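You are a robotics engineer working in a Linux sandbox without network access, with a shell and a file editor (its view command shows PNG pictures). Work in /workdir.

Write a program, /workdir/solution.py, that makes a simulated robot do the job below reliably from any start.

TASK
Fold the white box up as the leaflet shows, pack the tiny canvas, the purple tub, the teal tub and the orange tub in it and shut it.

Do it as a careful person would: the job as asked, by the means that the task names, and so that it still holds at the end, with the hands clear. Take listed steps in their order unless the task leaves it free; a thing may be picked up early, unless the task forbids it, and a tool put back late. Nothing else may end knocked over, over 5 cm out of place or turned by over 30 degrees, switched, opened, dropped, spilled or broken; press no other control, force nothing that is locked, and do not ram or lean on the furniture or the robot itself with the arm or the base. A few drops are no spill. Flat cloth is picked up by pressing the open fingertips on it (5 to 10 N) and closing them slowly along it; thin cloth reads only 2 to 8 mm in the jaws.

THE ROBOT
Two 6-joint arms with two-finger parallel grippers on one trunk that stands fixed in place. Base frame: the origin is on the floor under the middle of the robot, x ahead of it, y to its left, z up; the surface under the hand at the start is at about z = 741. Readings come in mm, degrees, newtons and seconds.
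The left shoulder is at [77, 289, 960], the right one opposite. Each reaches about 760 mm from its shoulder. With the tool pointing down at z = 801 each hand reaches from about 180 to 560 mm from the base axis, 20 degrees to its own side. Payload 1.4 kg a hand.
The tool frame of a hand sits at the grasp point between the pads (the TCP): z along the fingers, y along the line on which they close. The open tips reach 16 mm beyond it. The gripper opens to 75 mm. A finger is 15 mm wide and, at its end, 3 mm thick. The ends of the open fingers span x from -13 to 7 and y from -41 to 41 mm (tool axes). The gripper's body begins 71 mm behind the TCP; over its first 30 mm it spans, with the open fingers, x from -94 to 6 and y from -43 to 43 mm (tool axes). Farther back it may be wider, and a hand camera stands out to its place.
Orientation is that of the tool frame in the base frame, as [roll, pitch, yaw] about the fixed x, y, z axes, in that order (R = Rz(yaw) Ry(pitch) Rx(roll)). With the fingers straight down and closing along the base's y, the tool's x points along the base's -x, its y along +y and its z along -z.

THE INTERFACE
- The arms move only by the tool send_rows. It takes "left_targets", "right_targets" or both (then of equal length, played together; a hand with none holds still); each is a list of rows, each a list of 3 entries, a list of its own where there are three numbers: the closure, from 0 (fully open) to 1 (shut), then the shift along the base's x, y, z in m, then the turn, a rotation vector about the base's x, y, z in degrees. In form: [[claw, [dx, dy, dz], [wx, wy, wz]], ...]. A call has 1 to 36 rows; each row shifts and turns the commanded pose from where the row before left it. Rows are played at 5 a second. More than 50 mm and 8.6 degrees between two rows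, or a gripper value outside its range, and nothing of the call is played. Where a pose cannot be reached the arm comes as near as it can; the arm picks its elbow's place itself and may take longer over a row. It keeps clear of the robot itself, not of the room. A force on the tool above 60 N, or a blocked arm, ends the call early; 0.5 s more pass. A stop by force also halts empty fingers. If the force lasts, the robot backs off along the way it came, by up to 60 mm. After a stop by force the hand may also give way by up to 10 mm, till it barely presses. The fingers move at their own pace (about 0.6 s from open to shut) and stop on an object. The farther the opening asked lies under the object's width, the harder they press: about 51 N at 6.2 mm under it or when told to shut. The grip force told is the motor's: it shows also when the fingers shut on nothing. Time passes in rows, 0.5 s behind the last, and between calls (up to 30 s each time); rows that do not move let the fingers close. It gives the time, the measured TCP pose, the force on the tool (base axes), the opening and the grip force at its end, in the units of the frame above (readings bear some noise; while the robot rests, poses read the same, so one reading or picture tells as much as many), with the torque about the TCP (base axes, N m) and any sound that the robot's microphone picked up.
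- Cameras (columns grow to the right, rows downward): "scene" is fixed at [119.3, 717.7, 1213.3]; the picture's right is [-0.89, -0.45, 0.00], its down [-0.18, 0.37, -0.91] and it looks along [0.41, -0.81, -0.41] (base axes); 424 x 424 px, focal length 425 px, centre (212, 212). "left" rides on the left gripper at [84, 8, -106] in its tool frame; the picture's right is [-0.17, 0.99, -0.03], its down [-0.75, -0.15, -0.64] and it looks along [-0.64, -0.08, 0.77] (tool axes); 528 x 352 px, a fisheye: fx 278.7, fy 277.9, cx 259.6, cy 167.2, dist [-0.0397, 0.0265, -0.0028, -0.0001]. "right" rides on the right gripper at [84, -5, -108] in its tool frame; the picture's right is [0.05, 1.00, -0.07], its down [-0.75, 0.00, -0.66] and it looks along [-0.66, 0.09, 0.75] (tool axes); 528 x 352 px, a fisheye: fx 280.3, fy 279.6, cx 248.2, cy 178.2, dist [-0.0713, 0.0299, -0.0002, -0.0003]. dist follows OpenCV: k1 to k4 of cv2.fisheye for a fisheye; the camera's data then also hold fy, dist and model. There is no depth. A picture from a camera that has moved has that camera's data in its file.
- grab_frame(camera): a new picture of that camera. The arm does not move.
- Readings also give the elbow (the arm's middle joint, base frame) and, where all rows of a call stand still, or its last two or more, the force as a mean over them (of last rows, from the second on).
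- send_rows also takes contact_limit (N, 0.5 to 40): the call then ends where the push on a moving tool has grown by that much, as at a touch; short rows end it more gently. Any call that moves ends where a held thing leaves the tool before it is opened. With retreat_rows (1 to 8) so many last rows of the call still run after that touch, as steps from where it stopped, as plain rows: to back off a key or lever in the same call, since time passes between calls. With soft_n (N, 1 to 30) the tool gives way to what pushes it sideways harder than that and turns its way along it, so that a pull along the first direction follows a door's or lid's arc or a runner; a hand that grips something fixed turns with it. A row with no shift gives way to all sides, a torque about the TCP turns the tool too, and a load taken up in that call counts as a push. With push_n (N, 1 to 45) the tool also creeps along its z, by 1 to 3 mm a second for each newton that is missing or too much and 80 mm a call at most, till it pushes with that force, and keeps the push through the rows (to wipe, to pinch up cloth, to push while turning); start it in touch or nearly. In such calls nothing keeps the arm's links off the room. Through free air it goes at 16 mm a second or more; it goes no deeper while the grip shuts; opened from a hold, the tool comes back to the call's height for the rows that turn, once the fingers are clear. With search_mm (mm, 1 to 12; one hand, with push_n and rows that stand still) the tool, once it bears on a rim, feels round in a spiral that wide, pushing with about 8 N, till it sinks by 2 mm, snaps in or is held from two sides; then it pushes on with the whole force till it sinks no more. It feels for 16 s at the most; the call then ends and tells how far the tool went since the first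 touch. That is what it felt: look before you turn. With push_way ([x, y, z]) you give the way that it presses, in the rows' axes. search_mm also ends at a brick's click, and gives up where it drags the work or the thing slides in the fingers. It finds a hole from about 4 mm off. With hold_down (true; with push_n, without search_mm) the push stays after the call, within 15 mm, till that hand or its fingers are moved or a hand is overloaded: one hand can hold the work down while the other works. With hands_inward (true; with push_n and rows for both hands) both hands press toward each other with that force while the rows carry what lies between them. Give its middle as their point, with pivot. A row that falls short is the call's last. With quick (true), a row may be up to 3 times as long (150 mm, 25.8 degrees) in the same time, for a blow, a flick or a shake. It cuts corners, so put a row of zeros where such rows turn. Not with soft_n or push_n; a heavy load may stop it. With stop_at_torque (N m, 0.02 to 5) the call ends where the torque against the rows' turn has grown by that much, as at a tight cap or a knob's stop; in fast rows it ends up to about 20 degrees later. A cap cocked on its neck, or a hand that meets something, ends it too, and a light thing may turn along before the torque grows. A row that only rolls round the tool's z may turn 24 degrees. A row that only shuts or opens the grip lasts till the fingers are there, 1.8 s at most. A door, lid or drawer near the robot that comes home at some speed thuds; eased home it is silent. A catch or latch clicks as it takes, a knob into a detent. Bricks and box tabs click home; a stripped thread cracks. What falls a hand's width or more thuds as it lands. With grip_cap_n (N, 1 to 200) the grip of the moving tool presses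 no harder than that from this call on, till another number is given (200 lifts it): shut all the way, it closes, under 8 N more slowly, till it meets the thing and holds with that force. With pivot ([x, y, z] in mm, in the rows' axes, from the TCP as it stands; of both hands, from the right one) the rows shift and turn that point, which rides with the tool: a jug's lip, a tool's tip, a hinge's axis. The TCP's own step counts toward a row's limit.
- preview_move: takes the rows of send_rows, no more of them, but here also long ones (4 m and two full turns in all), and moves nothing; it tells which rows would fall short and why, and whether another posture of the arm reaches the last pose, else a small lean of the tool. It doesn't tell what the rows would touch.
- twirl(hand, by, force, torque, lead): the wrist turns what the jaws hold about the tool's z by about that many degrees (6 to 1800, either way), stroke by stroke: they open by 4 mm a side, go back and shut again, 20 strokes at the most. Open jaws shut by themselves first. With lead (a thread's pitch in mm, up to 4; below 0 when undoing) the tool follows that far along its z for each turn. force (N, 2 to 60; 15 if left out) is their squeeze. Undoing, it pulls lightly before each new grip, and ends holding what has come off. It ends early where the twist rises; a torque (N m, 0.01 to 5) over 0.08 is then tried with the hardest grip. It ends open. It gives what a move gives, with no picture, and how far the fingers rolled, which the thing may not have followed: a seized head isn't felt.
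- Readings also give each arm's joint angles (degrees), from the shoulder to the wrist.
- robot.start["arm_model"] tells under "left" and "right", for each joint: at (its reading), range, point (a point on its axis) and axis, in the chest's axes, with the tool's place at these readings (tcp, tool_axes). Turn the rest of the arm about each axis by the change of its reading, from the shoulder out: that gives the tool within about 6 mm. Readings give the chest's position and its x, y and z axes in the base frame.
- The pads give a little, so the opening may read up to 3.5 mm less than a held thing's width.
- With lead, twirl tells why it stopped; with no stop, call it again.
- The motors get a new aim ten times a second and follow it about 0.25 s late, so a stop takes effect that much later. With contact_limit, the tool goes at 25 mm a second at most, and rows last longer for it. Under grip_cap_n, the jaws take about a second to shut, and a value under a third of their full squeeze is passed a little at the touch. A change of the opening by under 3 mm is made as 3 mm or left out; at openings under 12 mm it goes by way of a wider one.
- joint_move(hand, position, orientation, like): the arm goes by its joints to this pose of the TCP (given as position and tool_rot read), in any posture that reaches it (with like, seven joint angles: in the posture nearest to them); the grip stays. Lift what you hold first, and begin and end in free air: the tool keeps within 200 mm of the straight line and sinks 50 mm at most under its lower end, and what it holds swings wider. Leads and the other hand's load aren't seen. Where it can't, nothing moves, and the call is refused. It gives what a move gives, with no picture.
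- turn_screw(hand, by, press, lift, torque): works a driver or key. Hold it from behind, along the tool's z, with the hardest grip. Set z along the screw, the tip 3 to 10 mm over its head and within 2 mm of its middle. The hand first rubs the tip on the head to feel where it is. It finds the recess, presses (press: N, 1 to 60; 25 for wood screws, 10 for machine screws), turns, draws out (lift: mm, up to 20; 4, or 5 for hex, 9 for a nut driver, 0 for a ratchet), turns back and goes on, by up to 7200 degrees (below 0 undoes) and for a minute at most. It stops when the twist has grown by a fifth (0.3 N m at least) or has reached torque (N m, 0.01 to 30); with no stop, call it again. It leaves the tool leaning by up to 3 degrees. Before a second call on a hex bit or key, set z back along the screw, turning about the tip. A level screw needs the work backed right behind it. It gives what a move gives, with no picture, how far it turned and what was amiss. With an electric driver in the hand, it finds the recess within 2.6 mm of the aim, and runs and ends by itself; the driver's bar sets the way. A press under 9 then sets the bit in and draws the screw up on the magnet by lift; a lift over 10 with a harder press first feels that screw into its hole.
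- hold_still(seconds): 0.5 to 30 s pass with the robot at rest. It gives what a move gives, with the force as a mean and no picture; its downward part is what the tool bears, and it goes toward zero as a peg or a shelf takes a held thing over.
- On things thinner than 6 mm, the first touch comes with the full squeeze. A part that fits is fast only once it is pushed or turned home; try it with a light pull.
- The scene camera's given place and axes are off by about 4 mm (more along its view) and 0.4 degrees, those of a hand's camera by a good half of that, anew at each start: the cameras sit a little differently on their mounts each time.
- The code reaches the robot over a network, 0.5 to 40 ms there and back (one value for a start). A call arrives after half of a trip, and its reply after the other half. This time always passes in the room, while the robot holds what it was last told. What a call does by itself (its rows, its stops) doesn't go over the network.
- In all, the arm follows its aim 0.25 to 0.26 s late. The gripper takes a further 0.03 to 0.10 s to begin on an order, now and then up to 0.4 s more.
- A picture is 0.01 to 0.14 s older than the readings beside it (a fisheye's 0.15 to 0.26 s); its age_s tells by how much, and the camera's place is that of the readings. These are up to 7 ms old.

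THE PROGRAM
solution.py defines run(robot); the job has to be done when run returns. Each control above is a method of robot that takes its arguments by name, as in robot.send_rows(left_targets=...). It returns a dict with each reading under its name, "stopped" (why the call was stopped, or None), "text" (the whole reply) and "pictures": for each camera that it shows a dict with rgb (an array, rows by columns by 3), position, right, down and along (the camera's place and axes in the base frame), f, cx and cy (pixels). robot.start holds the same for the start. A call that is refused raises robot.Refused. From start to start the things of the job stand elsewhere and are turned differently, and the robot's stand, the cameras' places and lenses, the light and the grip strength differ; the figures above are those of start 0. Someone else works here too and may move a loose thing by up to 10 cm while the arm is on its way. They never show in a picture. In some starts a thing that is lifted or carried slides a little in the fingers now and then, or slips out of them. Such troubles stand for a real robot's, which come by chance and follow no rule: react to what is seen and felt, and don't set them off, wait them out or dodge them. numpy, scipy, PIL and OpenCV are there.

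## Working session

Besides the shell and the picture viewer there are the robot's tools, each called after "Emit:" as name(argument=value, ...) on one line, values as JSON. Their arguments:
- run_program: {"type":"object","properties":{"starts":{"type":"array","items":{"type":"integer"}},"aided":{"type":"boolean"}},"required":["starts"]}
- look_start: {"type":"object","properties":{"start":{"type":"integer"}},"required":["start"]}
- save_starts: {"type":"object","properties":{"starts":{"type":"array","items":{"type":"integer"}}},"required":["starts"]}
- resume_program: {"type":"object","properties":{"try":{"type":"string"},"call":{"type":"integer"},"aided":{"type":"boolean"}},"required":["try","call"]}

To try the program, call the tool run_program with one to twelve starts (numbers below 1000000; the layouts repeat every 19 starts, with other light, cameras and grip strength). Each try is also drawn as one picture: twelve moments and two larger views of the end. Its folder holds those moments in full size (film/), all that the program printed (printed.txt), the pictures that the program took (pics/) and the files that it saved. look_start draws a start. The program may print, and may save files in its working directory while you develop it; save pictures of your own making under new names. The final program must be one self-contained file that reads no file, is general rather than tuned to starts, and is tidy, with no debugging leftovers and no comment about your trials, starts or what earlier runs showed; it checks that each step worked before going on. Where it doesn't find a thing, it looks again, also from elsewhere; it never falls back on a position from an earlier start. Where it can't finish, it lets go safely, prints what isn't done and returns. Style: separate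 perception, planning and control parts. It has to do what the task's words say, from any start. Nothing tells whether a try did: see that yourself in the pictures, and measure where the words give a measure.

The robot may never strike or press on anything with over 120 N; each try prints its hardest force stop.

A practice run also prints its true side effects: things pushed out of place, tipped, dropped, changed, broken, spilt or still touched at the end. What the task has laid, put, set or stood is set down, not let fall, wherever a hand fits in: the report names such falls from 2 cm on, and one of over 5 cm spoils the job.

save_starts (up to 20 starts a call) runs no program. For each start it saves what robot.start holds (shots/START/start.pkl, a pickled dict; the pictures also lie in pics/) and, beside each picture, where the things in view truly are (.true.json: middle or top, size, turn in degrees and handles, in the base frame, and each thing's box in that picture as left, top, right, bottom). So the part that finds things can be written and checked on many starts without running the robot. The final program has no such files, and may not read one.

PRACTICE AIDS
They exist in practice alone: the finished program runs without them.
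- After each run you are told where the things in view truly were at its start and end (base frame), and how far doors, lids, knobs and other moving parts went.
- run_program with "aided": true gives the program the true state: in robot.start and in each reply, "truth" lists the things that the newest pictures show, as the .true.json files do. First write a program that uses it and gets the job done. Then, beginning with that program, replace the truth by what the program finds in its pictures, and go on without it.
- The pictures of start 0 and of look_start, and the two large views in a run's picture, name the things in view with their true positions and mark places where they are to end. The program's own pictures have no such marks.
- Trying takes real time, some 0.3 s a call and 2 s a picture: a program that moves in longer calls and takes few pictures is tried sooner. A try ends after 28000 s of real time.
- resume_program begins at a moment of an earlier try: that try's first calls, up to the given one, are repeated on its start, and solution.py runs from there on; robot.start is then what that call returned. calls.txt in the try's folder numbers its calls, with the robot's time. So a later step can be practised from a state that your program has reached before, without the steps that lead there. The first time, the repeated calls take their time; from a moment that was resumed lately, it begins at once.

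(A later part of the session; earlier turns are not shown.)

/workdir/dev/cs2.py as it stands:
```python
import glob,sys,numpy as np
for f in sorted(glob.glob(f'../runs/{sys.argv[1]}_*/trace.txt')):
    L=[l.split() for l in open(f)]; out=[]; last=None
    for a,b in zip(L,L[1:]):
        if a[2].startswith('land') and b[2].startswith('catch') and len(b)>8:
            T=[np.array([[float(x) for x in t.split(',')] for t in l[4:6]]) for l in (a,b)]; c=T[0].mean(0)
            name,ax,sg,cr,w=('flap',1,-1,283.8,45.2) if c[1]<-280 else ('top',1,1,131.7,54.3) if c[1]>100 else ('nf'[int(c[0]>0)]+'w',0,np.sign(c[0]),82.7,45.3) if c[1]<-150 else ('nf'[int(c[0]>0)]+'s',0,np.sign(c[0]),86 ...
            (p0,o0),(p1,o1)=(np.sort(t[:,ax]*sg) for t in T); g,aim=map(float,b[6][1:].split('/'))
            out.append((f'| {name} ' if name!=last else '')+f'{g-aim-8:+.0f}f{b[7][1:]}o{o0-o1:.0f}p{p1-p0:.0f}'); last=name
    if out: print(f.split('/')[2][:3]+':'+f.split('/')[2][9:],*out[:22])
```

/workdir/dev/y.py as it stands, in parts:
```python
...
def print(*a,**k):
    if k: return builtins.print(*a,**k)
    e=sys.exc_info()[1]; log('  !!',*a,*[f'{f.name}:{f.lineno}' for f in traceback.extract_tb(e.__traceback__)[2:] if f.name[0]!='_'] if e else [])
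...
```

```bash
cd /workdir/dev && ./tr 81 48 125 215
```

```text
#125 approach l 77,35,11 148,35,10 g67.9/68 f0 F1,0,1 
#126 settle l 73,37,7 144,37,5 g67.9/68 f0 F0,0,-1 
#127 settle l 77,36,11 148,36,10 g67.9/68 f0 F-2,1,0 
#128 settle l 74,37,8 144,37,7 g67.9/68 f0 F3,-1,-1 
#129 land l 71,37,-0 141,37,-2 g67.3/68 f0 F-2,1,27 
#130 catch l 83,37,-0 133,37,-2 g47.0/44 f16 F1,0,25 
#131 lift_off l 86,37,8 133,37,6 g44.4/44 f0 F0,0,0 
#132 approach l 72,37,12 143,37,10 g68.4/68 f0 F3,-1,0 
#133 settle l 72,36,11 144,36,10 g68.4/68 f0 F-2,0,0 
#134 settle l 73,36,11 145,36,10 g68.4/68 f0 F0,0,0 
#135 settle l 72,36,9 144,36,7 g68.4/68 f0 F1,0,0 
#136 land l 66,37,-5 137,37,-8 g67.9/68 f0 F1,-1,29 
#137 catch l 71,38,-5 125,38,-7 g51.3/44 f9 F0,-1,28 
#139 lift_off l 75,38,6 122,38,4 g44.1/44 f0 F2,-1,3 
#139 lift_off r 170,-229,182 93,-243,182 g74.5/75 f0 F2,0,0 
#139 lift_off l 75,38,6 122,38,4 g44.1/44 f0 F2,-1,3 
#140 hang_free l 75,38,6 122,38,4 g44.1/44 f0 F2,-1,3 
#141 approach l 64,38,8 135,39,6 g67.9/68 f0 F3,-2,0 
#142 settle l 71,36,11 142,36,9 g67.9/68 f0 F-5,2,0 
#143 settle l 68,36,9 139,37,7 g67.9/68 f0 F4,-1,0 
#144 settle l 70,36,11 141,36,10 g67.9/68 f0 F-1,0,0 
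#145 land l 61,42,-7 132,43,-10 g67.6/68 f0 F6,-2,36 
#146 catch l 63,43,-7 125,44,-10 g58.6/44 f12 F2,-2,36 
#147 crease l 76,41,2 116,41,37 g50.2/48 f0 F-3,2,10 
#148 let_go l 73,40,3 112,40,34 g46.7/48 f0 F1,-2,2 
#149 let_go l 72,40,2 128,39,51 g71.3/72 f0 F2,-1,5 
#150 let_go l 12,63,30 75,63,71 g71.9/72 f0 F2,-1,-1 
#151 hang_free l 12,63,30 74,63,71 g71.9/72 f0 F1,0,-1 
#152 let_go r 169,-229,181 93,-243,182 g74.5/75 f0 F2,0,1 
#153 let_go r 169,-229,181 93,-243,182 g74.5/75 f0 F2,0,0 
#154 hang_free r 169,-229,181 93,-243,182 g74.5/75 f0 F2,0,1 
#155 travel l -88,161,182 -11,176,182 g74.8/75 f0 F1,0,0 
#156 hang_free l -88,160,182 -11,176,182 g74.8/75 f0 F1,0,0 
#157 travel r 82,-296,182 6,-311,182 g74.5/75 f0 F0,0,0 
#161 travel l -93,272,155 -75,348,154 g74.8/75 f0 F-1,0,0 
#162 travel r 153,-232,182 76,-242,183 g74.5/75 f0 F-3,0,-1 
#163 travel l 79,39,15 150,38,14 g67.9/68 f0 F0,-1,0 
#167 approach l 78,37,8 148,37,7 g67.9/68 f0 F-2,2,-1 
#168 settle l 74,37,7 144,37,5 g67.9/68 f0 F2,0,-1 
#169 settle l 76,36,10 147,36,8 g67.9/68 f0 F-2,1,0 
#170 land l 69,41,-7 140,41,-10 g67.3/68 f0 F0,0,32 
#171 catch l 72,40,-7 137,39,-10 g62.1/44 f8 F2,-1,31 
#172 crease l 70,36,2 100,35,44 g48.7/50 f0 F-6,2,9 
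#173 let_go l 68,36,2 98,34,44 g48.7/50 f0 F2,-2,1 
#174 let_go l 67,35,1 109,33,65 g73.1/74 f0 F-1,1,8 
#175 let_go l 3,50,19 53,46,77 g73.7/74 f0 F1,0,-1 
#176 hang_free l 3,50,19 53,46,77 g73.7/74 f0 F1,0,-1 
#177 let_go r 154,-232,182 77,-242,182 g74.5/75 f0 F-1,0,0 
#178 let_go r 154,-232,182 77,-242,182 g74.5/75 f0 F-1,0,0 
#179 hang_free r 154,-232,182 77,-242,182 g74.5/75 f0 F0,0,0 
#180 travel l -145,131,182 -76,165,182 g73.7/75 f0 F0,0,0 
#181 hang_free l -145,131,182 -76,165,182 g73.7/75 f0 F1,0,1 
#182 travel r -18,-309,181 -93,-292,182 g74.5/75 f0 F1,0,1 
#186 travel l -80,282,154 -60,356,154 g73.7/75 f0 F-2,0,-1 
#187 travel r 144,-237,183 66,-243,182 g74.5/75 f0 F-2,0,0 
#188 travel l 78,42,14 149,43,14 g67.9/68 f0 F-4,2,1 
#192 approach l 77,43,8 148,44,7 g67.9/68 f0 F-1,1,1 
#193 settle l 74,45,5 145,46,3 g67.9/68 f0 F2,-2,-1 
#194 settle l 77,43,9 148,44,8 g67.9/68 f0 F-2,0,0 
#195 settle l 75,44,7 146,45,5 g67.9/68 f0 F-3,1,0 
#196 land l 69,49,-7 140,50,-10 g67.3/68 f0 F-4,2,33 
#197 catch l 71,49,-7 136,50,-10 g62.1/44 f8 F1,0,33 
#198 crease l 77,43,2 106,42,45 g48.7/50 f0 F1,1,5 
#199 let_go l 75,42,2 105,41,44 g48.7/50 f0 F2,0,2 
#200 let_go l 74,43,1 116,41,65 g73.1/74 f0 F2,0,7 
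#201 let_go l 12,46,20 61,43,79 g73.7/74 f0 F2,-1,-2 
#202 hang_free l 12,46,20 61,42,79 g73.7/74 f0 F1,-1,-1 
#203 let_go r 144,-237,183 67,-243,183 g74.5/75 f0 F0,0,0 
#204 let_go r 144,-237,183 67,-243,183 g74.5/75 f0 F0,0,0 
#205 hang_free r 144,-237,183 67,-243,183 g74.5/75 f0 F0,0,0 
#206 travel l -168,50,152 -114,105,152 g73.7/75 f0 F-1,0,-1 
#207 hang_free l -168,50,152 -114,105,152 g73.7/75 f0 F0,0,-1 
#208 travel r -82,-245,230 -146,-200,231 g74.5/75 f0 F1,1,1 
#212 travel l -76,282,157 -55,356,157 g73.7/75 f0 F-1,-1,-1 
#213 travel r 141,-237,180 64,-242,180 g74.5/75 f0 F-3,-1,-1 
#214 travel l 76,-7,16 146,-7,16 g67.9/68 f0 F-1,1,0 
```

```bash
cd /workdir/dev && python3 cs2.py 081 | head -100
```

```text
081:40 | ns +6f21o6p3 | fs +8f23o4p4 | top +6f14o6p4 | flap +7f20o6p3 | nw +5f23o10p1 | fw +5f23o8p4
081:41 | fs -6f12o10p12 -1f13o10p6 -3f10o16p3 -6f4o19p3 -4f3o14p6 -2f7o14p4 +0f7o11p5 +1f8o10p4 | ns -1f10o10p7 +5f9o7p3 | top +4f8o9p4
081:43 | fs +2f20o9p5 | ns -4f9o7p13 +8f17o4p3 | top +4f16o9p4 | flap +7f14o7p2 | nw +4f12o6p6 | fw +6f13o7p4
081:45 | fs +5f21o7p3 | ns +2f19o6p8 | top +3f21o7p6 | flap +7f21o6p3 | fw +7f21o7p2
081:48 | fs -5f16o8p12 -1f9o11p5 +7f12o7p2 +10f8o3p2 +10f8o3p2 +6f8o4p5
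081:51 | fs +6f22o6p4 | ns +4f22o6p6 | top +8f20o6p2 | flap +7f20o6p4 | nw +5f22o8p3 | fw +7f22o7p2
081:53 | ns -5f14o7p14 +5f11o7p5 | fs +6f14o6p4 | top +7f12o6p3 | flap +7f12o4p4 | nw +1f12o5p10 | fw +6f11o5p4 +6f13o8p2
081:54 | fs +5f25o7p4 | ns -4f19o10p10 +3f14o6p6 | top +9f14o6p2 | flap +7f13o6p2 +8f12o8p1 | nw +6f8o4p6 +9f9o2p6 +4f12o7p4
081:57 | fs +6f21o5p5 | ns +6f20o9p2 | top +4f15o8p4 | flap +5f23o8p3 | nw +5f23o6p5 +8f15o7p1 | fw +7f15o6p3
081:58 | fs +6f21o6p4 | ns +5f22o7p4 | top +8f23o5p2 | flap +6f20o7p2 | nw +6f20o7p3 | fw +6f20o9p2
081:59 | ns +5f21o8p4 | fs -0f22o10p7 -2f11o13p5 -1f12o12p5 -1f14o12p5 -4f10o16p3 -6f13o18p3 +3f15o8p6 | top +14f9o1p1 +2f15o8p5 | flap +8f11o5p3 | nw +6f15o10p0 | fw +7f13o7p2 +7f9o10p0
081:64 | fs +6f21o5p4 | ns +7f21o6p3 | top +7f23o5p3 | flap +7f20o6p3 | nw +7f20o6p3 | fw +7f21o6p3
```

```bash
cd /workdir && cat src/b_arm.py src/a_geom.py
```

```text
# ======================================================================================= arm model

OPEN = 75.0
TIP_REACH = 16.0
FINGER_END = 3.0
BODY = vec(160, 785, 860)  # the robot's own shelf: how far ahead it reaches, and between which heights


class Arm:
    """Kinematics of one arm, with the errors that lie between its motors' readings and its true pose."""

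    UPPER, FORE, DROP = 264.0, vec(245, 0, 60), 74.0
    WRIST_TO_TCP = vec(44, 0, 166.3)
    LIMITS = np.array([[-148, 173], [-88, 118], [17, 175], [-88, 88], [2, 178], [-118, 118]], float)
    STIFFNESS = vec(4.0, 5.0, 3.5, 0.22, 0.21, 0.17)  # N m for each degree that a motor is held off its aim
    # Errors: six joint offsets, shift and tilt of the base, sag of two wrist joints (degrees per N m),
    # three link lengths, shift and turn of the camera on its bracket.
    ERROR_MEAN = np.r_[0, 0.8, np.zeros(8), -0.9, 0.65, 0.85, np.zeros(9)]
    ERROR_SPREAD = np.r_[.7, 1, 1, 1.5, 1.5, 1.5, 6, 3, 4, .4, .4, .2, .3, 1.5, 1.5, 1.5, 2.5, 2.5, 2.5, .4, .4, .4]
    # Capsules (two ends and a radius) in the frames of the fingers, the tool and the links behind it.
    FINGER = [(0, 1.5, 13, 0, 12, -62, 7), (-12, 3, 0, -45, 12, -45, 7), (0, 20, -68, -90, 20, -68, 12)]
    LINKS = [[(-20, 22, -88, -70, 22, -88, 24), (-20, -22, -88, -70, -22, -88, 24), (-6, -42, -82, -6, 42, -82, 12),
              (-44, 0, -100, -44, 0, -170, 36), (-10, 0, -131, 94, 0, -119, 16)],
             [(24, 0, -6, 0, 0, -6, 28)],
             [(71, 0, -3, 65, 0, 28, 34), (50, 0, 40, 0, 0, 74, 36)],
             [(11, 0, -2, -192, 0, 85, 48), (-275, 0, 32, -233, 0, 55, 80)]]

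    def __init__(self, hand, chest):
        self.side = 1.0 if hand == 'left' else -1.0
        self.base = vec(*chest) + vec(60, 300 * self.side, 0)
        self.errors = self.ERROR_MEAN.copy()

    def chain(self, q):
        """The TCP, the tool's axes, and each joint's place and axis."""
        R = rot_z(-self.side * q[0])
        shoulder, pitch_axis = self.base + R[:, 0] * 20, R[:, 1]
        R = R @ rot_y(q[1])
        elbow = shoulder + R[:, 2] * self.UPPER
        R = R @ rot_y(q[2] - 90)
        knuckle = elbow + R @ self.FORE
        R = R @ rot_y(q[3] - 90)
        wrist, tilt_axis = knuckle - R[:, 2] * self.DROP, self.side * R[:, 0]
        R = R @ rot_x(self.side * (q[4] - 90))
        roll_axis = self.side * R[:, 2]
        R = R @ rot_z(self.side * q[5]) @ DOWN
        return (wrist + R @ self.WRIST_TO_TCP, R, np.array([self.base, shoulder, elbow, knuckle, wrist, wrist]),
                np.array([-self.side * Z, pitch_axis, pitch_axis, pitch_axis, tilt_axis, roll_axis]))

    def joints(self, p, R):
        """The joint angles for a pose; beyond the arm's length the elbow comes out past its limit."""
        wrist = p - R @ self.WRIST_TO_TCP - self.base
        azimuth = atan2(wrist[1], wrist[0])
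        M = rot_z(-azimuth) @ R @ DOWN
        tilt, pitch, roll = np.degrees(np.arcsin(np.clip(-M[1, 2], -1, 1))), atan2(M[0, 2], M[2, 2]), atan2(M[1, 0], M[1, 1])
        out, up = np.hypot(*wrist[:2]) - 20 + self.DROP * sin(pitch), wrist[2] + self.DROP * cos(pitch)
        fore = norm(self.FORE)
        bend = np.degrees(np.arccos(np.clip((out ** 2 + up ** 2 - self.UPPER ** 2 - fore ** 2) / (2 * self.UPPER * fore), -1, 1)))
        shoulder = atan2(out, up) - atan2(fore * sin(bend), self.UPPER + fore * cos(bend))
        elbow = bend + atan2(self.FORE[2], self.FORE[0])
        return vec(-self.side * azimuth, shoulder, elbow, pitch - shoulder - elbow + 180, 90 + self.side * tilt, self.side * roll)

    def margin(self, p, R):
        """How many degrees the tightest joint has left at a pose; those of a nearly straight elbow count for little."""
        q = self.joints(p, R)
        return float(min(np.minimum(q - self.LIMITS[:, 0], self.LIMITS[:, 1] - q).min(), 1 + (q[2] - 14) ** 2 / 150))

    def reaches(self, pose, margin=1.0):
        return self.margin(*self.nominal(pose.p, pose.R)) > margin

    def raised(self, pose, height):
        """A pose moved up, with the tool leaning outward as far as the arm's length asks for it."""
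        pose, azimuth = shifted(pose, Z * height), self.azimuth(pose.p)
        leaning = (turned(pose, tip_of(pose), vec(sin(azimuth), -cos(azimuth), 0) * lean) for lean in range(0, 25, 4))
        return next((pose for pose in leaning if self.reaches(pose, 2.7)), pose)

    def azimuth(self, p):
        return atan2(p[1] - self.base[1], p[0] - self.base[0])

    def loaded_joints(self, p, R, aim=None):
        """The joint angles for a pose, and the torques (N m) on two wrist joints: of weight, and of a missed aim."""
        q = self.joints(p, R)
        _, _, at, axes = self.chain(q)
        masses = [(0.45, (at[3] + at[4]) / 2), (0.4, at[4] + R[:, 2] * 10), (0.7, at[4] + R[:, 2] * 80)]
        levers = [sum(kg * (middle - at[j]) for kg, middle in masses[j - 3:]) for j in (3, 4)]
        torques = 9.81e-3 * vec(*(lever[0] * axis[1] - lever[1] * axis[0] for lever, axis in zip(levers, axes[3:5])))
        if aim is not None:
            torques += ((q - self.joints(aim.p, aim.R)) * self.STIFFNESS)[3:5]
        return q, torques

    def bent(self, q, torques, errors):
        """Where the tool truly is at these joint readings, for a set of errors."""
        q = q + errors[:6]
        q[3:5] += errors[11:13] * torques
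        p, R, at, _ = self.chain(q)
        p = p + errors[13:16] @ unit(np.diff(at[1:5], axis=0))
        tilt = rot_x(errors[9]) @ rot_y(errors[10])
        return self.base + errors[6:9] + tilt @ (p - self.base), tilt @ R

    def actual(self, p, R, aim=None):
        """The true pose for a pose that the motors read."""
        return self.bent(*self.loaded_joints(p, R, aim), self.errors)

    def pressing(self, pose, force, point=None):
        """The aim with which the soft arm, held at a pose, exerts a force at a point (the fingertips if none)."""
        q = self.joints(*self.nominal(pose.p, pose.R))
        p, R, at, axes = self.chain(q)
        lever = pose.R[:, 2] * TIP_REACH if point is None else point - pose.p
        torques = (axes * np.cross(p + lever - at, force)).sum(1) / 1000
        bent_p, bent_R, _, _ = self.chain(q + torques * (1 / self.STIFFNESS + np.r_[0, 0, 0, self.errors[11:13], 0]))
        return Pose(pose.p + bent_p - p, bent_R @ R.T @ pose.R, pose.gap)

    def nominal(self, p, R, rounds=3):
        """The pose to ask of the motors for a true pose."""
        asked_p, asked_R = p, R
        for _ in range(rounds):
            if self.margin(asked_p, asked_R) < -6:
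                break
            true_p, true_R = self.actual(asked_p, asked_R)
            asked_p, asked_R = asked_p + p - true_p, R @ true_R.T @ asked_R
        return asked_p, asked_R

    def capsules(self, pose):
        """The arm's bulk at a pose: first both fingers (six capsules), then the gripper and the links."""
        p, R, gap = pose
        _, _, at, axes = self.chain(self.joints(p, R))
        ahead, fore = self.side * axes[4], unit(at[3] - at[2])
        frames = [(R, p + R[:, 1] * gap / 2), (R * [1, -1, 1], p - R[:, 1] * gap / 2), (R, p),
                  (np.c_[ahead, np.cross(ahead, R[:, 2]), -R[:, 2]], at[4]),
                  (np.c_[ahead, axes[3], unit(at[3] - at[4])], at[4]),
                  (np.c_[fore, axes[3], np.cross(fore, axes[3])], at[3])]
        parts = [np.array(part, float) for part in [self.FINGER, self.FINGER] + self.LINKS]
        return np.vstack([np.c_[c[:, :3] @ M.T + o, c[:, 3:6] @ M.T + o, c[:, 6]] for c, (M, o) in zip(parts, frames)])

    def own_bulk(self, pose):
        """The arm's capsules as the robot reckons them when it keeps clear of itself."""
        return self.capsules(Pose(*self.nominal(pose.p, pose.R, 1), pose.gap))


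def tips_at(point, R, gap):
    """The pose that puts the middle between the fingertips over a point, their lowest corner at its height."""
    corners = np.array([(x, y * (gap / 2 + FINGER_END), TIP_REACH) for x in (-6, 6.5) for y in (-1, 1)]) @ R.T
    return Pose(point - vec(*(R[:2, 2] * TIP_REACH), corners[:, 2].min()), R, gap)


def tip_of(pose):
    """The middle between the fingertips."""
    return pose.p + pose.R[:, 2] * TIP_REACH


def with_tip(point, R, gap):
    return Pose(point - R[:, 2] * TIP_REACH, R, gap)


def shifted(pose, shift):
    return pose._replace(p=pose.p + shift)


def turned(pose, pivot, turn):
    M = rot(turn)
    return Pose(pivot + M @ (pose.p - pivot), M @ pose.R, pose.gap)


"""Folds the white mailer box as its leaflet shows, packs three tubs and a canvas into it and shuts it.

The parts, in order: models (arm, box), control, perception, planning, the job's steps.
Lengths are in mm, angles in degrees, forces in N.
"""
import re
from collections import namedtuple
from contextlib import suppress
from copy import copy
from itertools import dropwhile, product

import cv2
import numpy as np
from scipy import ndimage
from scipy.optimize import least_squares
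from scipy.spatial import ConvexHull
from scipy.spatial.transform import Rotation

HANDS = ('left', 'right')
OTHER = {'left': 'right', 'right': 'left'}
Pose = namedtuple('Pose', 'p R gap')


class Trouble(Exception):
    """A step could not be done."""


# ======================================================================================== geometry

def vec(*values):
    return np.array(values, float)


X, Y, Z = np.eye(3)
DOWN = np.diag([-1.0, 1.0, -1.0])


def sin(angle):
    return np.sin(np.radians(angle))


def cos(angle):
    return np.cos(np.radians(angle))


def atan2(y, x):
    return np.degrees(np.arctan2(y, x))


def wrap(angle, period=360.0):
    return (angle + period / 2) % period - period / 2


def norm(v):
    return np.linalg.norm(v, axis=-1)


def unit(v):
    return v / np.maximum(norm(v), 1e-9)[..., None]


def rot_x(angle):
    c, s = cos(angle), sin(angle)
    return np.array([[1, 0, 0], [0, c, -s], [0, s, c]])


def rot_y(angle):
    c, s = cos(angle), sin(angle)
    return np.array([[c, 0, s], [0, 1, 0], [-s, 0, c]])


def rot_z(angle):
    c, s = cos(angle), sin(angle)
    return np.array([[c, -s, 0], [s, c, 0], [0, 0, 1]])


def rot(turn):
    return cv2.Rodrigues(np.radians(np.asarray(turn, float)))[0]


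def turn_of(R):
    return Rotation.from_matrix(R).as_rotvec(degrees=True)


def tool(heading, lean=0.0, toward=None):
    """A downward tool whose fingers' slanted backs face `heading` and whose tips lean `toward` an azimuth."""
    toward = heading if toward is None else toward
    return rot_z(toward) @ rot_y(-lean) @ rot_z(heading - toward) @ DOWN


def segment_distance(a0, a1, b0, b1):
    u, v, w = a1 - a0, b1 - b0, a0 - b0
    uu, vv, uv = (u * u).sum(-1) + 1e-9, (v * v).sum(-1) + 1e-9, (u * v).sum(-1)
    uw, vw = (u * w).sum(-1), (v * w).sum(-1)
    s = np.clip((uv * vw - uw * vv) / (uu * vv - uv * uv + 1e-9), 0, 1)
    t = np.clip((uv * s + vw) / vv, 0, 1)
    s = np.clip((uv * t - uw) / uu, 0, 1)
    return norm(w + u * s[..., None] - v * t[..., None])
```

```bash
cd /workdir/dev && ./tr 81 48 119 148 | cut -c1-200; grep -n "HARD" ../runs/081_start*/printed.txt | cut -c1-200; cat tr
```

```text
#120 travel r 171,-229,182 95,-243,183 g74.5/75 f0 F0,0,0 
#121 travel l 78,38,15 149,37,16 g67.9/68 f0 F-3,2,0 
#125 approach l 77,35,11 148,35,10 g67.9/68 f0 F1,0,1 
#126 settle l 73,37,7 144,37,5 g67.9/68 f0 F0,0,-1 
#127 settle l 77,36,11 148,36,10 g67.9/68 f0 F-2,1,0 
#128 settle l 74,37,8 144,37,7 g67.9/68 f0 F3,-1,-1 
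#129 land l 71,37,-0 141,37,-2 g67.3/68 f0 F-2,1,27 
#130 catch l 83,37,-0 133,37,-2 g47.0/44 f16 F1,0,25 
#131 lift_off l 86,37,8 133,37,6 g44.4/44 f0 F0,0,0 
#132 approach l 72,37,12 143,37,10 g68.4/68 f0 F3,-1,0 
#133 settle l 72,36,11 144,36,10 g68.4/68 f0 F-2,0,0 
#134 settle l 73,36,11 145,36,10 g68.4/68 f0 F0,0,0 
#135 settle l 72,36,9 144,36,7 g68.4/68 f0 F1,0,0 
#136 land l 66,37,-5 137,37,-8 g67.9/68 f0 F1,-1,29 
#137 catch l 71,38,-5 125,38,-7 g51.3/44 f9 F0,-1,28 
#139 lift_off l 75,38,6 122,38,4 g44.1/44 f0 F2,-1,3 
#139 lift_off r 170,-229,182 93,-243,182 g74.5/75 f0 F2,0,0 
#139 lift_off l 75,38,6 122,38,4 g44.1/44 f0 F2,-1,3 
#140 hang_free l 75,38,6 122,38,4 g44.1/44 f0 F2,-1,3 
#141 approach l 64,38,8 135,39,6 g67.9/68 f0 F3,-2,0 
#142 settle l 71,36,11 142,36,9 g67.9/68 f0 F-5,2,0 
#143 settle l 68,36,9 139,37,7 g67.9/68 f0 F4,-1,0 
#144 settle l 70,36,11 141,36,10 g67.9/68 f0 F-1,0,0 
#145 land l 61,42,-7 132,43,-10 g67.6/68 f0 F6,-2,36 
#146 catch l 63,43,-7 125,44,-10 g58.6/44 f12 F2,-2,36 
#147 crease l 76,41,2 116,41,37 g50.2/48 f0 F-3,2,10 
#148 let_go l 73,40,3 112,40,34 g46.7/48 f0 F1,-2,2 
#!/bin/bash
# tr RUN START FROM TO
awk -v a=$3 -v b=$4 '{n=substr($1,2)+0; if(n>=a&&n<=b){$2="";$NF="";print}}' ../runs/$(printf %03d $1)_start$2/trace.txt | sed -E 's/:[0-9]+ / /; s/\.[0-9]([, ])/\1/g; s/ +/ /g' | uniq
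```

```bash
cd /workdir/dev && ./tr 81 54 172 232 | grep -v "travel\|hang_free\|let_go" | cut -c1-160; ./tr 81 54 455 530 | grep -v "travel\|hang_free\|let_go" | cut -c1-160
```

```text
#177 approach l -148,-7,8 -77,-7,10 g67.6/68 f0 F0,0,0 
#178 settle l -148,-8,6 -77,-8,8 g67.6/68 f0 F0,1,0 
#179 land l -149,-5,-0 -79,-5,0 g67.4/68 f0 F1,-1,24 
#180 catch l -139,-6,-0 -88,-6,1 g47.8/44 f19 F-2,-1,23 
#181 lift_off l -137,-5,11 -91,-6,12 g43.6/44 f0 F0,-1,-1 
#182 approach l -145,-7,9 -74,-7,10 g67.6/68 f0 F0,-1,1 
#183 settle l -144,-8,7 -74,-8,9 g67.6/68 f0 F0,1,0 
#184 land l -148,-3,-2 -77,-3,-1 g67.4/68 f0 F0,-1,26 
#185 catch l -141,-2,-3 -83,-2,-2 g55.0/44 f14 F-2,-2,27 
#186 crease l -119,-7,46 -88,-6,5 g48.2/46 f10 F-5,0,28 
#187 crease l -148,-6,16 -81,-6,12 g64.8/65 f0 F0,-1,-1 
#191 approach l -140,-9,10 -63,-9,10 g74.8/75 f0 F-2,1,0 
#192 land l -143,-5,0 -65,-5,-0 g74.8/75 f0 F0,-1,23 
#194 crease l -106,-7,40 -69,-7,2 g50.4/52 f0 F-4,0,21 
#194 crease r 35,-241,181 -41,-240,181 g74.6/75 f0 F0,0,0 
#194 crease l -106,-7,40 -69,-7,2 g50.4/52 f0 F-4,0,21 
#195 crease l -114,-8,53 -68,-8,4 g64.0/75 f0 F2,-1,2 
#214 approach l -134,37,8 -56,37,9 g75.0/75 f0 F0,-1,0 
#215 land l -139,41,-0 -61,41,-1 g74.8/75 f0 F0,0,27 
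#216 crease l -76,38,16 -62,39,3 g15.2/15 f0 F2,-2,28 
#217 crease l -136,38,15 -58,38,10 g75.0/75 f0 F0,0,-2 
#226 approach l 55,-6,8 133,-6,9 g75.0/75 f0 F0,-1,0 
#227 land l 51,-4,-2 129,-4,-2 g75.0/75 f0 F1,-1,27 
#228 crease l 59,-7,6 77,-7,26 g24.6/17 f1 F0,0,3 
#464 approach r -0,-337,5 -1,-273,7 g60.8/61 f0 F0,-1,0 
#465 settle r 0,-338,5 0,-274,6 g60.8/61 f0 F1,1,0 
#466 land r -5,-338,-3 -5,-274,-1 g60.8/61 f0 F0,-1,32 
#467 catch r -5,-331,-3 -5,-276,-1 g52.0/37 f13 F0,0,31 
#468 crease r -0,-301,39 -1,-277,4 g39.6/41 f0 F-2,-2,28 
#469 crease r -1,-339,14 -1,-274,11 g62.0/62 f0 F2,0,-1 
#473 approach r -1,-339,8 -1,-274,8 g62.0/61 f0 F-2,0,1 
#474 settle r 0,-339,6 -0,-274,7 g62.0/61 f0 F-3,-1,0 
#475 land r -6,-338,-4 -7,-273,-2 g61.8/61 f0 F-1,-2,33 
#476 catch r -7,-330,-4 -8,-274,-2 g52.8/37 f12 F0,0,35 
#478 crease l -37,34,181 40,33,181 g75.0/75 f0 F-1,0,0 
#478 crease r -2,-307,45 -4,-283,7 g41.8/41 f0 F0,0,1 
#502 approach r -0,-328,8 -1,-250,8 g75.0/75 f0 F0,1,1 
#503 settle r 1,-329,6 0,-251,6 g75.0/75 f0 F-2,0,0 
#504 land r -1,-327,0 -2,-249,1 g75.0/75 f0 F1,0,27 
#505 crease r 0,-278,36 -0,-253,3 g38.4/40 f0 F0,-1,25 
#506 crease r 0,-329,16 0,-252,12 g75.0/75 f0 F0,0,-1 
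#520 approach r -76,-218,9 -140,-218,8 g61.0/61 f0 F1,0,-1 
#521 settle r -74,-216,9 -138,-216,8 g61.0/61 f0 F-2,1,1 
#522 land r -81,-220,0 -145,-220,-0 g60.6/61 f0 F4,1,29 
#523 land r -82,-219,0 -145,-219,-0 g60.6/61 f0 F4,-1,36 
#524 catch r -88,-220,-0 -142,-220,-0 g51.0/37 f8 F-1,1,33 
#525 crease r -87,-216,8 -114,-215,44 g43.0/41 f0 F-2,0,0 
```

```bash
cd /workdir/dev && for s in 40 43 45 51 53 57 58 59 64; do echo == $s; grep -h "stopped in\|!!\|out of reach" ../runs/081_start$s/printed.txt | cut -c1-220; done
```

```text
== 40
== 43
== 45
== 51
== 53
== 57
== 58
== 59
== 64
```

```bash
cd /workdir/dev && cat F; ls ../runs/081_start40 | head -20; for s in 40 43 45 51 53 57 58 59 64; do echo == $s; grep -h "stopped in\|!!\|out of reach" ../runs/081_start$s/log.txt | cut -c1-220; done
```

```text
#!/bin/bash
# only the steps with mishaps or notable perception errors
./L "$@" | grep -E "^==|!!|ERR|GAVE|SEARCH|lost|TILT| #[0-9]+ \[" | sed -E 's/ e-?[0-3],-?[0-3]( |$)/\1/g; s/ +/ /g' | cut -c1-${W:-700}
calls.txt
film
film.png
log.txt
pics
printed.txt
shots.bin
solution.py
state_calibrate.txt
state_draw_box.txt
state_fold_back_ears.txt
state_fold_first_side.txt
state_fold_front.txt
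state_fold_front_ears.txt
state_fold_lid_flaps.txt
state_fold_sides.txt
state_look_round.txt
state_make_room.txt
state_pack.txt
state_raise_back.txt
== 40
  #68 ['stopped in row 2 (left hand): the force on the tool passed its limit at 82 N (the readings are from after the stop); the commanded pose is now the measured one']
  !! fold first side: a move ended early: stopped in row 2 (left hand): the force on the tool passed its limit at 82 N (the readings are from after the stop); the commanded pose is now the measured one crease:1828 move:4
  #423 ['stopped in row 26 (right hand): the force on the tool passed its limit at 60 N (the readings are from after the stop); the commanded pose is now the measured one']
  !! fold lid flaps: a move ended early: stopped in row 26 (right hand): the force on the tool passed its limit at 60 N (the readings are from after the stop); the commanded pose is now the measured one crease:1827 move:
  !! HARD #467 k143 -1,1,0 -18,1,51
  !! HARD #470 k146 -1,1,0 -18,1,51
  #474 ['stopped in row 5 (right hand): the force on the tool passed its limit at 66 N (the readings are from after the stop); the commanded pose is now the measured one']
  !! HARD #474 k149 -1,1,0 -22,2,48
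  !! fold lid flaps: a move ended early: stopped in row 5 (right hand): the force on the tool passed its limit at 66 N (the readings are from after the stop); the commanded pose is now the measured one crease:1827 move:4
== 43
  #165 ['stopped in row 11 (left hand): the arm was blocked (hand on something outside); the commanded pose is now the measured one']
  !! fold sides: a move ended early: stopped in row 11 (left hand): the arm was blocked (hand on something outside); the commanded pose is now the measured one crease:1827 move:456 move_both:460 play:466 send:535 play:46
  !! shut: the lid does not stay shut
  !! shut: the lid does not stay shut
== 45
  !! shut: the box is not where it was tuck_flap:2060 lid_lag:2056 survey:1508
== 51
== 53
  !! HARD #564 k169 -1,0,0 -10,-4,48
  !! HARD #567 k172 -1,0,0 -10,-4,48
  !! shut: the lid does not stay shut
== 57
  #441 ['stopped in row 16 (right hand): the arm was blocked; the commanded pose is now the measured one']
  !! fold lid flaps: a move ended early: stopped in row 16 (right hand): the arm was blocked; the commanded pose is now the measured one crease:1827 move:456 move_both:460 play:466 send:537
== 58
== 59
  !! fold sides: the edge of the far side could not be caught crease:1818 catch:1797
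  !! HARD #185 k59 -4,3,44 -1,0,-1
  !! HARD #188 k62 -4,3,44 -1,0,-1
  !! fold back ears: the far back ear does not stay folded in fold_ear:1908
  !! HARD #635 k191 -2,0,-1 -11,2,46
== 64
```

```bash
cd /workdir/dev && for d in ../runs/07[0-9]_start* ../runs/08*_start*; do f=$d/log.txt; [ -f $f ] || f=$d/printed.txt; grep -h "a move ended early" $f | sed -E "s/^/$(basename $d) /; s/a move ended early: stopped in//; s/\(the readings are from after the stop\)//; s/; the commanded pose is now the measured one//; s/move:[0-9]+ .*//" | cut -c1-170; done; ls -d ../runs/07[0-9]_start* | sed 's/_start.*//' | uniq -c
```

```text
072_start20   !! fold lid flaps:  row 14 (right hand): the arm was blocked (hand on something outside) crease:1770 
072_start35   !! shut:  row 2 (left hand): the force on the tool passed its limit at 68 N  take_stock:1684 draw_box:1673 draw_toward:1652 approach:483 settle:495 
072_start35   !! shut:  row 2 (left hand): the force on the tool passed its limit at 69 N  take_stock:1684 draw_box:1673 draw_toward:1652 approach:483 settle:495 
078_start40 fold lid flaps:  row 20 (right hand): the force on the tool passed its limit at 79 N 
078_start40 fold lid flaps:  row 2 (right hand): the force on the tool passed its limit at 60 N 
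079_start40   !! fold back ears:  row 1 (left hand): the force on the tool passed its limit at 60 N  fold_ear:1884 grip:466 send:533
079_start40   !! fold lid flaps:  row 26 (right hand): the force on the tool passed its limit at 70 N  crease:1797 
081_start40   !! fold first side:  row 2 (left hand): the force on the tool passed its limit at 82 N  crease:1828 
081_start40   !! fold lid flaps:  row 26 (right hand): the force on the tool passed its limit at 60 N  crease:1827 
081_start40   !! fold lid flaps:  row 5 (right hand): the force on the tool passed its limit at 66 N  crease:1827 
081_start41   !! fold sides:  row 17 (left hand): the arm was blocked crease:1827 
081_start43   !! fold sides:  row 11 (left hand): the arm was blocked (hand on something outside) crease:1827 
081_start48   !! fold first side:  row 14 (left hand): the force on the tool passed its limit at 71 N  crease:1827 
081_start48   !! fold first side:  row 19 (left hand): the arm was blocked (hand on something outside) crease:1827 
081_start48   !! fold first side:  row 20 (left hand): the arm was blocked (hand on something outside) crease:1827 
081_start48   !! fold first side:  row 13 (left hand): the force on the tool passed its limit at 60 N  crease:1827 
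081_start54   !! fold sides:  row 3 (left hand): the force on the tool passed its limit at 60 N  crease:1828 
081_start54   !! fold sides:  row 20 (left hand): the force on the tool passed its limit at 60 N  crease:1827 
081_start54   !! fold lid flaps:  row 14 (right hand): the arm was blocked (hand on something outside) crease:1827 
081_start54   !! fold lid flaps:  row 17 (right hand): the arm was blocked (hand on something outside) crease:1827 
081_start54   !! fold lid flaps:  row 17 (right hand): the arm was blocked (hand on something outside) crease:1827 
081_start54   !! fold lid flaps:  row 16 (right hand): the arm was blocked crease:1827 
081_start57   !! fold lid flaps:  row 16 (right hand): the arm was blocked crease:1827 
      1 ../runs/070
      1 ../runs/071
     12 ../runs/072
      1 ../runs/073
      1 ../runs/074
      1 ../runs/075
      1 ../runs/076
      1 ../runs/077
     10 ../runs/078
     10 ../runs/079
```

```bash
cd /workdir/dev && ./tr 81 40 55 70 | grep -v "travel\|hang_free\|let_go" | cut -c1-160;  ./tr 81 40 410 480 | grep -v "hang_free\|let_go" | cut -c1-160
```

```text
#55 carry r 108,-500,69 101,-422,69 g75.0/75 f0 F1,0,0 
#62 approach l -151,1,7 -80,1,9 g68.0/68 f0 F0,0,0 
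#63 settle l -149,1,5 -78,1,6 g68.0/68 f0 F-2,0,1 
#64 land l -150,4,-1 -80,4,0 g67.4/68 f0 F-2,0,26 
#65 catch l -144,4,-1 -82,4,0 g58.4/44 f21 F-1,0,26 
#67 crease l -109,-5,42 -77,-1,3 g47.0/48 f0 F-16,2,33 
#67 crease r -81,-243,182 -158,-231,182 g75.0/75 f0 F1,1,-1 
#67 crease l -109,-5,42 -77,-1,3 g47.0/48 f0 F-16,2,33 
#68 crease l -112,-10,47 -75,-1,4 g55.0/68 f0 F-2,1,2 
#412 approach r -74,-222,4 -138,-222,2 g60.9/61 f0 F0,0,0 
#413 settle r -75,-224,3 -139,-224,2 g60.9/61 f0 F0,1,0 
#414 land r -76,-227,-1 -140,-227,-3 g60.7/61 f0 F-5,2,29 
#415 catch r -77,-228,-1 -130,-228,-3 g50.4/37 f23 F-2,2,27 
#416 crease r -77,-225,1 -106,-225,39 g44.1/40 f11 F-16,-9,27 
#417 crease r -75,-225,8 -138,-225,11 g60.9/60 f0 F0,1,-1 
#421 approach r -50,-223,4 -127,-223,5 g74.8/75 f0 F-1,0,0 
#422 land r -53,-227,-3 -131,-228,-3 g74.8/75 f0 F-1,1,27 
#423 crease r -50,-221,1 -63,-219,15 g16.0/9 f0 F1,2,1 
#431 travel l -38,175,178 39,176,178 g75.0/75 f0 F1,0,0 
#432 travel r 41,-306,179 -36,-306,179 g74.8/75 f0 F1,0,0 
#437 travel l -27,176,178 50,173,178 g75.0/75 f0 F-2,0,-1 
#438 travel r 29,-306,179 -48,-303,178 g74.8/75 f0 F-1,0,-1 
#442 travel l -28,33,178 49,30,178 g75.0/75 f0 F-1,0,0 
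#443 travel l -26,178,178 51,174,178 g75.0/75 f0 F2,1,0 
#444 travel r 29,-305,179 -48,-302,178 g74.8/75 f0 F-2,-1,0 
#448 travel l -29,31,180 48,28,180 g75.0/75 f0 F-1,0,0 
#449 travel l -29,31,180 48,28,180 g75.0/75 f0 F-1,1,0 
#450 travel r 139,-223,11 75,-223,11 g61.7/61 f0 F1,1,1 
#454 approach r 140,-223,4 75,-223,5 g61.7/61 f0 F-3,-2,1 
#455 settle r 137,-224,2 73,-224,3 g61.7/61 f0 F1,0,-1 
#456 settle r 139,-223,4 75,-223,5 g61.7/61 f0 F-2,-1,0 
#457 land r 135,-225,-6 71,-225,-3 g61.3/61 f0 F0,1,25 
#458 catch r 127,-225,-5 75,-225,-3 g49.6/37 f23 F2,1,26 
#459 crease r 103,-224,33 78,-225,-3 g40.9/40 f7 F-2,2,23 
#460 crease r 139,-225,11 77,-226,8 g59.4/60 f0 F-1,0,0 
#464 approach r 132,-224,5 55,-224,5 g74.5/75 f0 F1,1,1 
#465 land r 130,-225,-2 53,-225,-2 g74.3/75 f0 F1,0,26 
#470 crease l -27,30,179 50,27,179 g75.0/75 f0 F-1,1,0 
#470 crease r 65,-228,-0 58,-229,-9 g7.6/9 f0 F-18,1,51 
#473 crease r 65,-228,-0 58,-229,-9 g7.6/9 f0 F-18,1,51 
#477 crease r 67,-226,6 61,-227,-1 g7.1/6 f20 F-22,2,48 
```

```bash
cd /workdir/dev && cat cs2.py; grep -n "crease\|catch" ../runs/081_start54/trace.txt | head -8
```

```text
import glob,sys,numpy as np
for f in sorted(glob.glob(f'../runs/{sys.argv[1]}_*/trace.txt')):
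    L=[l.split() for l in open(f)]; out=[]; last=None
    for a,b in zip(L,L[1:]):
        if a[2].startswith('land') and b[2].startswith('catch') and len(b)>8:
            T=[np.array([[float(x) for x in t.split(',')] for t in l[4:6]]) for l in (a,b)]; c=T[0].mean(0)
            name,ax,sg,cr,w=('flap',1,-1,283.8,45.2) if c[1]<-280 else ('top',1,1,131.7,54.3) if c[1]>100 else ('nf'[int(c[0]>0)]+'w',0,np.sign(c[0]),82.7,45.3) if c[1]<-150 else ('nf'[int(c[0]>0)]+'s',0,np.sign(c[0]),86,52)
            (p0,o0),(p1,o1)=(np.sort(t[:,ax]*sg) for t in T); g,aim=map(float,b[6][1:].split('/'))
            out.append((f'| {name} ' if name!=last else '')+f'{g-aim-8:+.0f}f{b[7][1:]}o{o0-o1:.0f}p{p1-p0:.0f}'); last=name
    if out: print(f.split('/')[2][:3]+':'+f.split('/')[2][9:],*out[:22])
77:#116 k29 catch:1784 l 79.4,-0.4,-0.4 139.4,-0.6,-2.4 g57.0/44 f25 F2,-2,23 q36,43,0,98,38,86,-51/T1,6,0
78:#117 k29 crease:1827 l 79.3,0.5,1.8 114.1,0.1,39.6 g48.4/47 f0 F3,0,19 q55,30,0,142,-26,123,-44/T1,1,1
79:#118 k29 crease:1828 l 80.8,-0.5,12.6 150.9,-0.6,16.7 g67.2/67 f0 F0,0,-1 q37,38,0,102,35,90,-50/T0,0,0
83:#125 k32 crease:1827 l 68.3,-0.6,1.5 114.1,-1.1,37.3 g55.2/55 f1 F6,-1,14 q52,27,0,137,-12,115,-42/T1,1,0
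84:#126 k32 crease:1828 l 69.0,-0.7,11.6 145.0,-0.9,16.3 g73.2/75 f0 F-1,0,-1 q38,37,0,104,34,90,-50/T0,0,0
117:#180 k53 catch:1784 l -139.4,-6.3,-0.3 -88.6,-6.5,1.0 g47.8/44 f19 F-2,-1,23 q53,24,0,129,14,82,-33/T1,-6,1
122:#185 k53 catch:1784 l -141.6,-2.0,-3.4 -83.6,-2.3,-2.7 g55.0/44 f14 F-2,-2,27 q52,26,0,129,14,82,-34/T0,-6,2
123:#186 k53 crease:1827 l -119.3,-7.3,46.0 -88.5,-6.7,5.1 g48.2/46 f10 F-5,0,28 q35,65,0,71,81,51,-60/T1,-1,0
```

```bash
cd /workdir/dev && cat > cs3.py <<'E'
import glob,sys,numpy as np
for f in sorted(glob.glob(f'../runs/{sys.argv[1]}_*/trace.txt')):
    L=[l.split() for l in open(f)]; L=[l for l in L if len(l)>8]; out=[]; last=None
    for i,(a,b) in enumerate(zip(L,L[1:])):
        if a[2].startswith('land') and b[2].startswith('catch'):
            while L[i+2][2].startswith('catch'): i+=1; b=L[i+1]
            T=[np.array([[float(x) for x in t.split(',')] for t in l[4:6]]) for l in (a,b)]; c=T[0].mean(0)
            name,ax,sg,cr,w=('flap',1,-1,283.8,45.2) if c[1]<-280 else ('top',1,1,131.7,54.3) if c[1]>100 else ('nf'[int(c[0]>0)]+'w',0,np.sign(c[0]),82.7,45.3) if c[1]<-150 else ('nf'[int(c[0]>0)]+'s',0,np.sign(c[0]),86,52)
            (p0,o0),(p1,o1)=(np.sort(t[:,ax]*sg) for t in T); g,aim=map(float,b[6][1:].split('/'))
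            s=(f'| {name} ' if name!=last else '')+f'N{b[8].split(",")[-1]}{g-aim-8:+.0f}f{b[7][1:]}o{o0-o1:.0f}p{p1-p0:.0f}'; last=name
            if L[i+2][2].startswith('crease'):
                nxt=next((l for l in L[i+3:] if l[2].startswith(('land','let_go','fold_ear'))),None)
                res='?' if nxt is None else 'STOP' if nxt[2].startswith('let_go') else 'ok' if nxt[2].startswith('fold_ear') or nxt[6].endswith('/75') else 'MISS'
                s+=f'>{L[i+2][7]}:{res}'
            out.append(s)
    if out: print(f.split('/')[2][:3]+':'+f.split('/')[2][9:],*out[:22])
E
python3 cs3.py 081; python3 cs3.py 079;  python3 cs3.py 080
```

```text
081:40 | ns N26+6f21o6p3>f0:STOP | fs N25+8f23o4p4>f0:ok | top N26+6f14o6p4>f14:ok | flap N28+7f20o6p3>f8:ok | nw N27+5f23o10p1>f11:ok | fw N26+5f23o8p4>f7:ok
081:41 | fs N25-6f12o10p12 N30-1f13o10p6 N32-3f10o16p3 N32-6f4o19p3 N32-4f3o14p6 N33-2f7o14p4 N33+0f7o11p5>f0:MISS N33+1f8o10p4>f10:ok | ns N29-1f10o10p7 N30+5f9o7p3>f10:STOP | top N32+4f8o9p4>f8:ok
081:43 | fs N22+2f20o9p5>f0:ok | ns N25-4f9o7p13 N27+8f17o4p3>f0:STOP | top N27+4f16o9p4>f12:ok | flap N27+7f14o7p2>f0:ok | nw N26+4f12o6p6>f0:ok | fw N29+6f13o7p4>f7:ok
081:45 | fs N32+5f21o7p3>f6:MISS | ns N26+2f19o6p8>f9:ok | top N25+3f21o7p6>f10:ok | flap N32+7f21o6p3>f0:ok | fw N31+7f21o7p2>f0:ok
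081:48 | fs N25-5f16o8p12 N28-1f9o11p5 N36+7f12o7p2>f0:STOP N31+10f8o3p2>f0:STOP N33+10f8o3p2>f0:STOP N32+6f8o4p5>f0:STOP
081:51 | fs N24+6f22o6p4>f0:ok | ns N28+4f22o6p6>f8:ok | top N24+8f20o6p2>f8:ok | flap N26+7f20o6p4>f8:ok | nw N22+5f22o8p3>f10:ok | fw N24+7f22o7p2>f6:ok
081:53 | ns N24-5f14o7p14 N25+5f11o7p5>f0:ok | fs N30+6f14o6p4>f0:ok | top N28+7f12o6p3>f7:ok | flap N30+7f12o4p4>f0:ok | nw N24+1f12o5p10>f13:ok | fw N29+6f11o5p4>f0:MISS N32+6f13o8p2>f0:ok
081:54 | fs N23+5f25o7p4>f0:ok | ns N23-4f19o10p10 N27+3f14o6p6>f10:ok | top N31+9f14o6p2>f6:ok | flap N31+7f13o6p2>f0:MISS N35+8f12o8p1>f0:STOP | nw N33+6f8o4p6>f0:STOP N38+9f9o2p6>f0:STOP N32+4f12o7p4>f0:STOP
081:57 | fs N24+6f21o5p5>f0:ok | ns N21+6f20o9p2>f8:ok | top N21+4f15o8p4>f9:ok | flap N23+5f23o8p3>f9:ok | nw N24+5f23o6p5>f0:MISS N26+8f15o7p1>f0:STOP | fw N29+7f15o6p3>f10:ok
081:58 | fs N26+6f21o6p4>f0:ok | ns N20+5f22o7p4>f8:ok | top N23+8f23o5p2>f8:ok | flap N29+6f20o7p2>f8:ok | nw N25+6f20o7p3>f7:ok | fw N26+6f20o9p2>f8:ok
081:59 | ns N26+5f21o8p4>f0:ok | fs N24-0f22o10p7 N29-2f11o13p5 N34-1f12o12p5 N34-1f14o12p5 N34-4f10o16p3 N33-6f13o18p3 N34+3f15o8p6>f0:ok | top N36+14f9o1p1 N31+2f15o8p5>f24:ok | flap N31+8f11o5p3>f0:ok | nw N28+6f15o10p0>f4:ok | fw N29+7f13o7p2>f0:MISS N38+7f9o10p0>f11:ok
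081:64 | fs N31+6f21o5p4>f8:MISS | ns N23+7f21o6p3>f7:ok | top N26+7f23o5p3>f9:ok | flap N33+7f20o6p3>f9:ok | nw N33+7f20o6p3>f9:ok | fw N31+7f21o6p3>f6:ok
079:40 | ns N27+6f20o7p3>f0:ok | fs N24+7f20o6p2>f6:ok | top N26+5f22o8p3>f8:ok | flap N27+7f21o7p2>f8:ok | nw N28+5f22o11p0>f11:ok | fw N28+5f22o9p2>f6:ok
079:41 | fs N25-6f11o10p11 N25-7f4o10p12 N25-8f0o5p18 N25-6f3o11p11 N25-7f4o4p19 N25-8f2o10p13 N23-5f12o11p9 N24-6f12o11p10 N24-7f5o14p9 N25-8f2o6p17 N24-7f4o14p8 N25-7f4o7p16 N25-6f12o10p11 N26-7f5o11p12 N26-8f2o5p18 N25-7f4o12p10 N26-8f3o4p19 N26-7f5o9p13 N23-6f6o13p10 N24-7f2o11p12 N24-8f1o5p18 N23-8f3o12p11
079:42 | fs N30+4f23o8p3>f8:MISS | ns N25+4f23o7p4>f6:ok | top N29+6f21o7p2>f9:ok | flap N21+4f22o9p4>f9:ok | nw N25+4f22o4p8>f7:ok | fw N20+3f20o10p2>f0:ok
079:43 | fs N24+4f21o8p4>f0:ok | ns N25-3f13o6p12 N23-3f14o4p15 N25-2f18o1p17 N27-0f14o-1p18>f0:MISS N22-6f13o8p13 N26-3f14o5p14 N19-7f3o15p8 N25-7f5o13p11 N26-1f14o2p14>f0:MISS N25-2f20o7p12 N23-2f21o6p12 N27-2f22o4p13 N26-7f5o6p16 N20-7f2o11p13 N25-2f18o3p14 N22-3f15o8p11 N24-2f23o4p14 N24-2f16o0p17 N24-2f20o0p18 N27+0f14o-1p16>f11:ok | top N18-2f23o8p10
079:49 | fs N25+6f20o6p3>f8:MISS | ns N22+6f20o4p5>f6:ok | top N20+6f16o7p3>f8:ok | flap N22+6f20o7p3>f8:ok | nw N18+4f20o6p6>f8:ok | fw N23+7f20o6p3>f7:ok
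079:50 | fs N25+4f26o7p4>f0:MISS | ns N24+6f24o5p4>f5:ok | top N19+7f21o5p3>f6:ok | flap N23+3f22o8p5>f10:ok | nw N19+5f23o7p4>f7:ok | fw N23+5f26o5p5>f7:ok
079:52 | fs N25+6f25o7p4>f0:ok | ns N24+2f24o7p6>f0:ok | top N22+5f23o7p4>f6:ok | flap N24+6f24o6p4>f0:ok | nw N28+5f20o6p5>f6:ok | fw N25+2f17o10p5>f12:ok
079:55 | fs N26+4f23o8p4>f0:ok | ns N19+3f24o7p5>f7:ok | top N22+8f18o5p3>f8:ok | flap N22+7f20o6p3>f8:ok | nw N21+6f21o3p6>f6:ok | fw N24+6f24o6p4>f0:ok
079:56 | fs N25+5f20o6p4>f8:MISS | ns N22+6f20o5p4>f8:ok | top N20+8f21o6p2>f8:ok | flap N28+7f24o6p3>f8:ok | nw N27+8f21o5p3>f9:ok | fw N26+5f25o8p3>f7:ok
080:41 | fs N25-6f10o11p10 N24+2f10o8p6>f0:MISS N24-1f10o9p7 N25-1f9o14p2 N25-3f13o19p0 N25-7f5o18p4 N25-7f4o17p6 N25-6f6o10p11 N25-2f10o12p5 N24-1f8o12p5 N25+0f6o12p3>f9:ok
```

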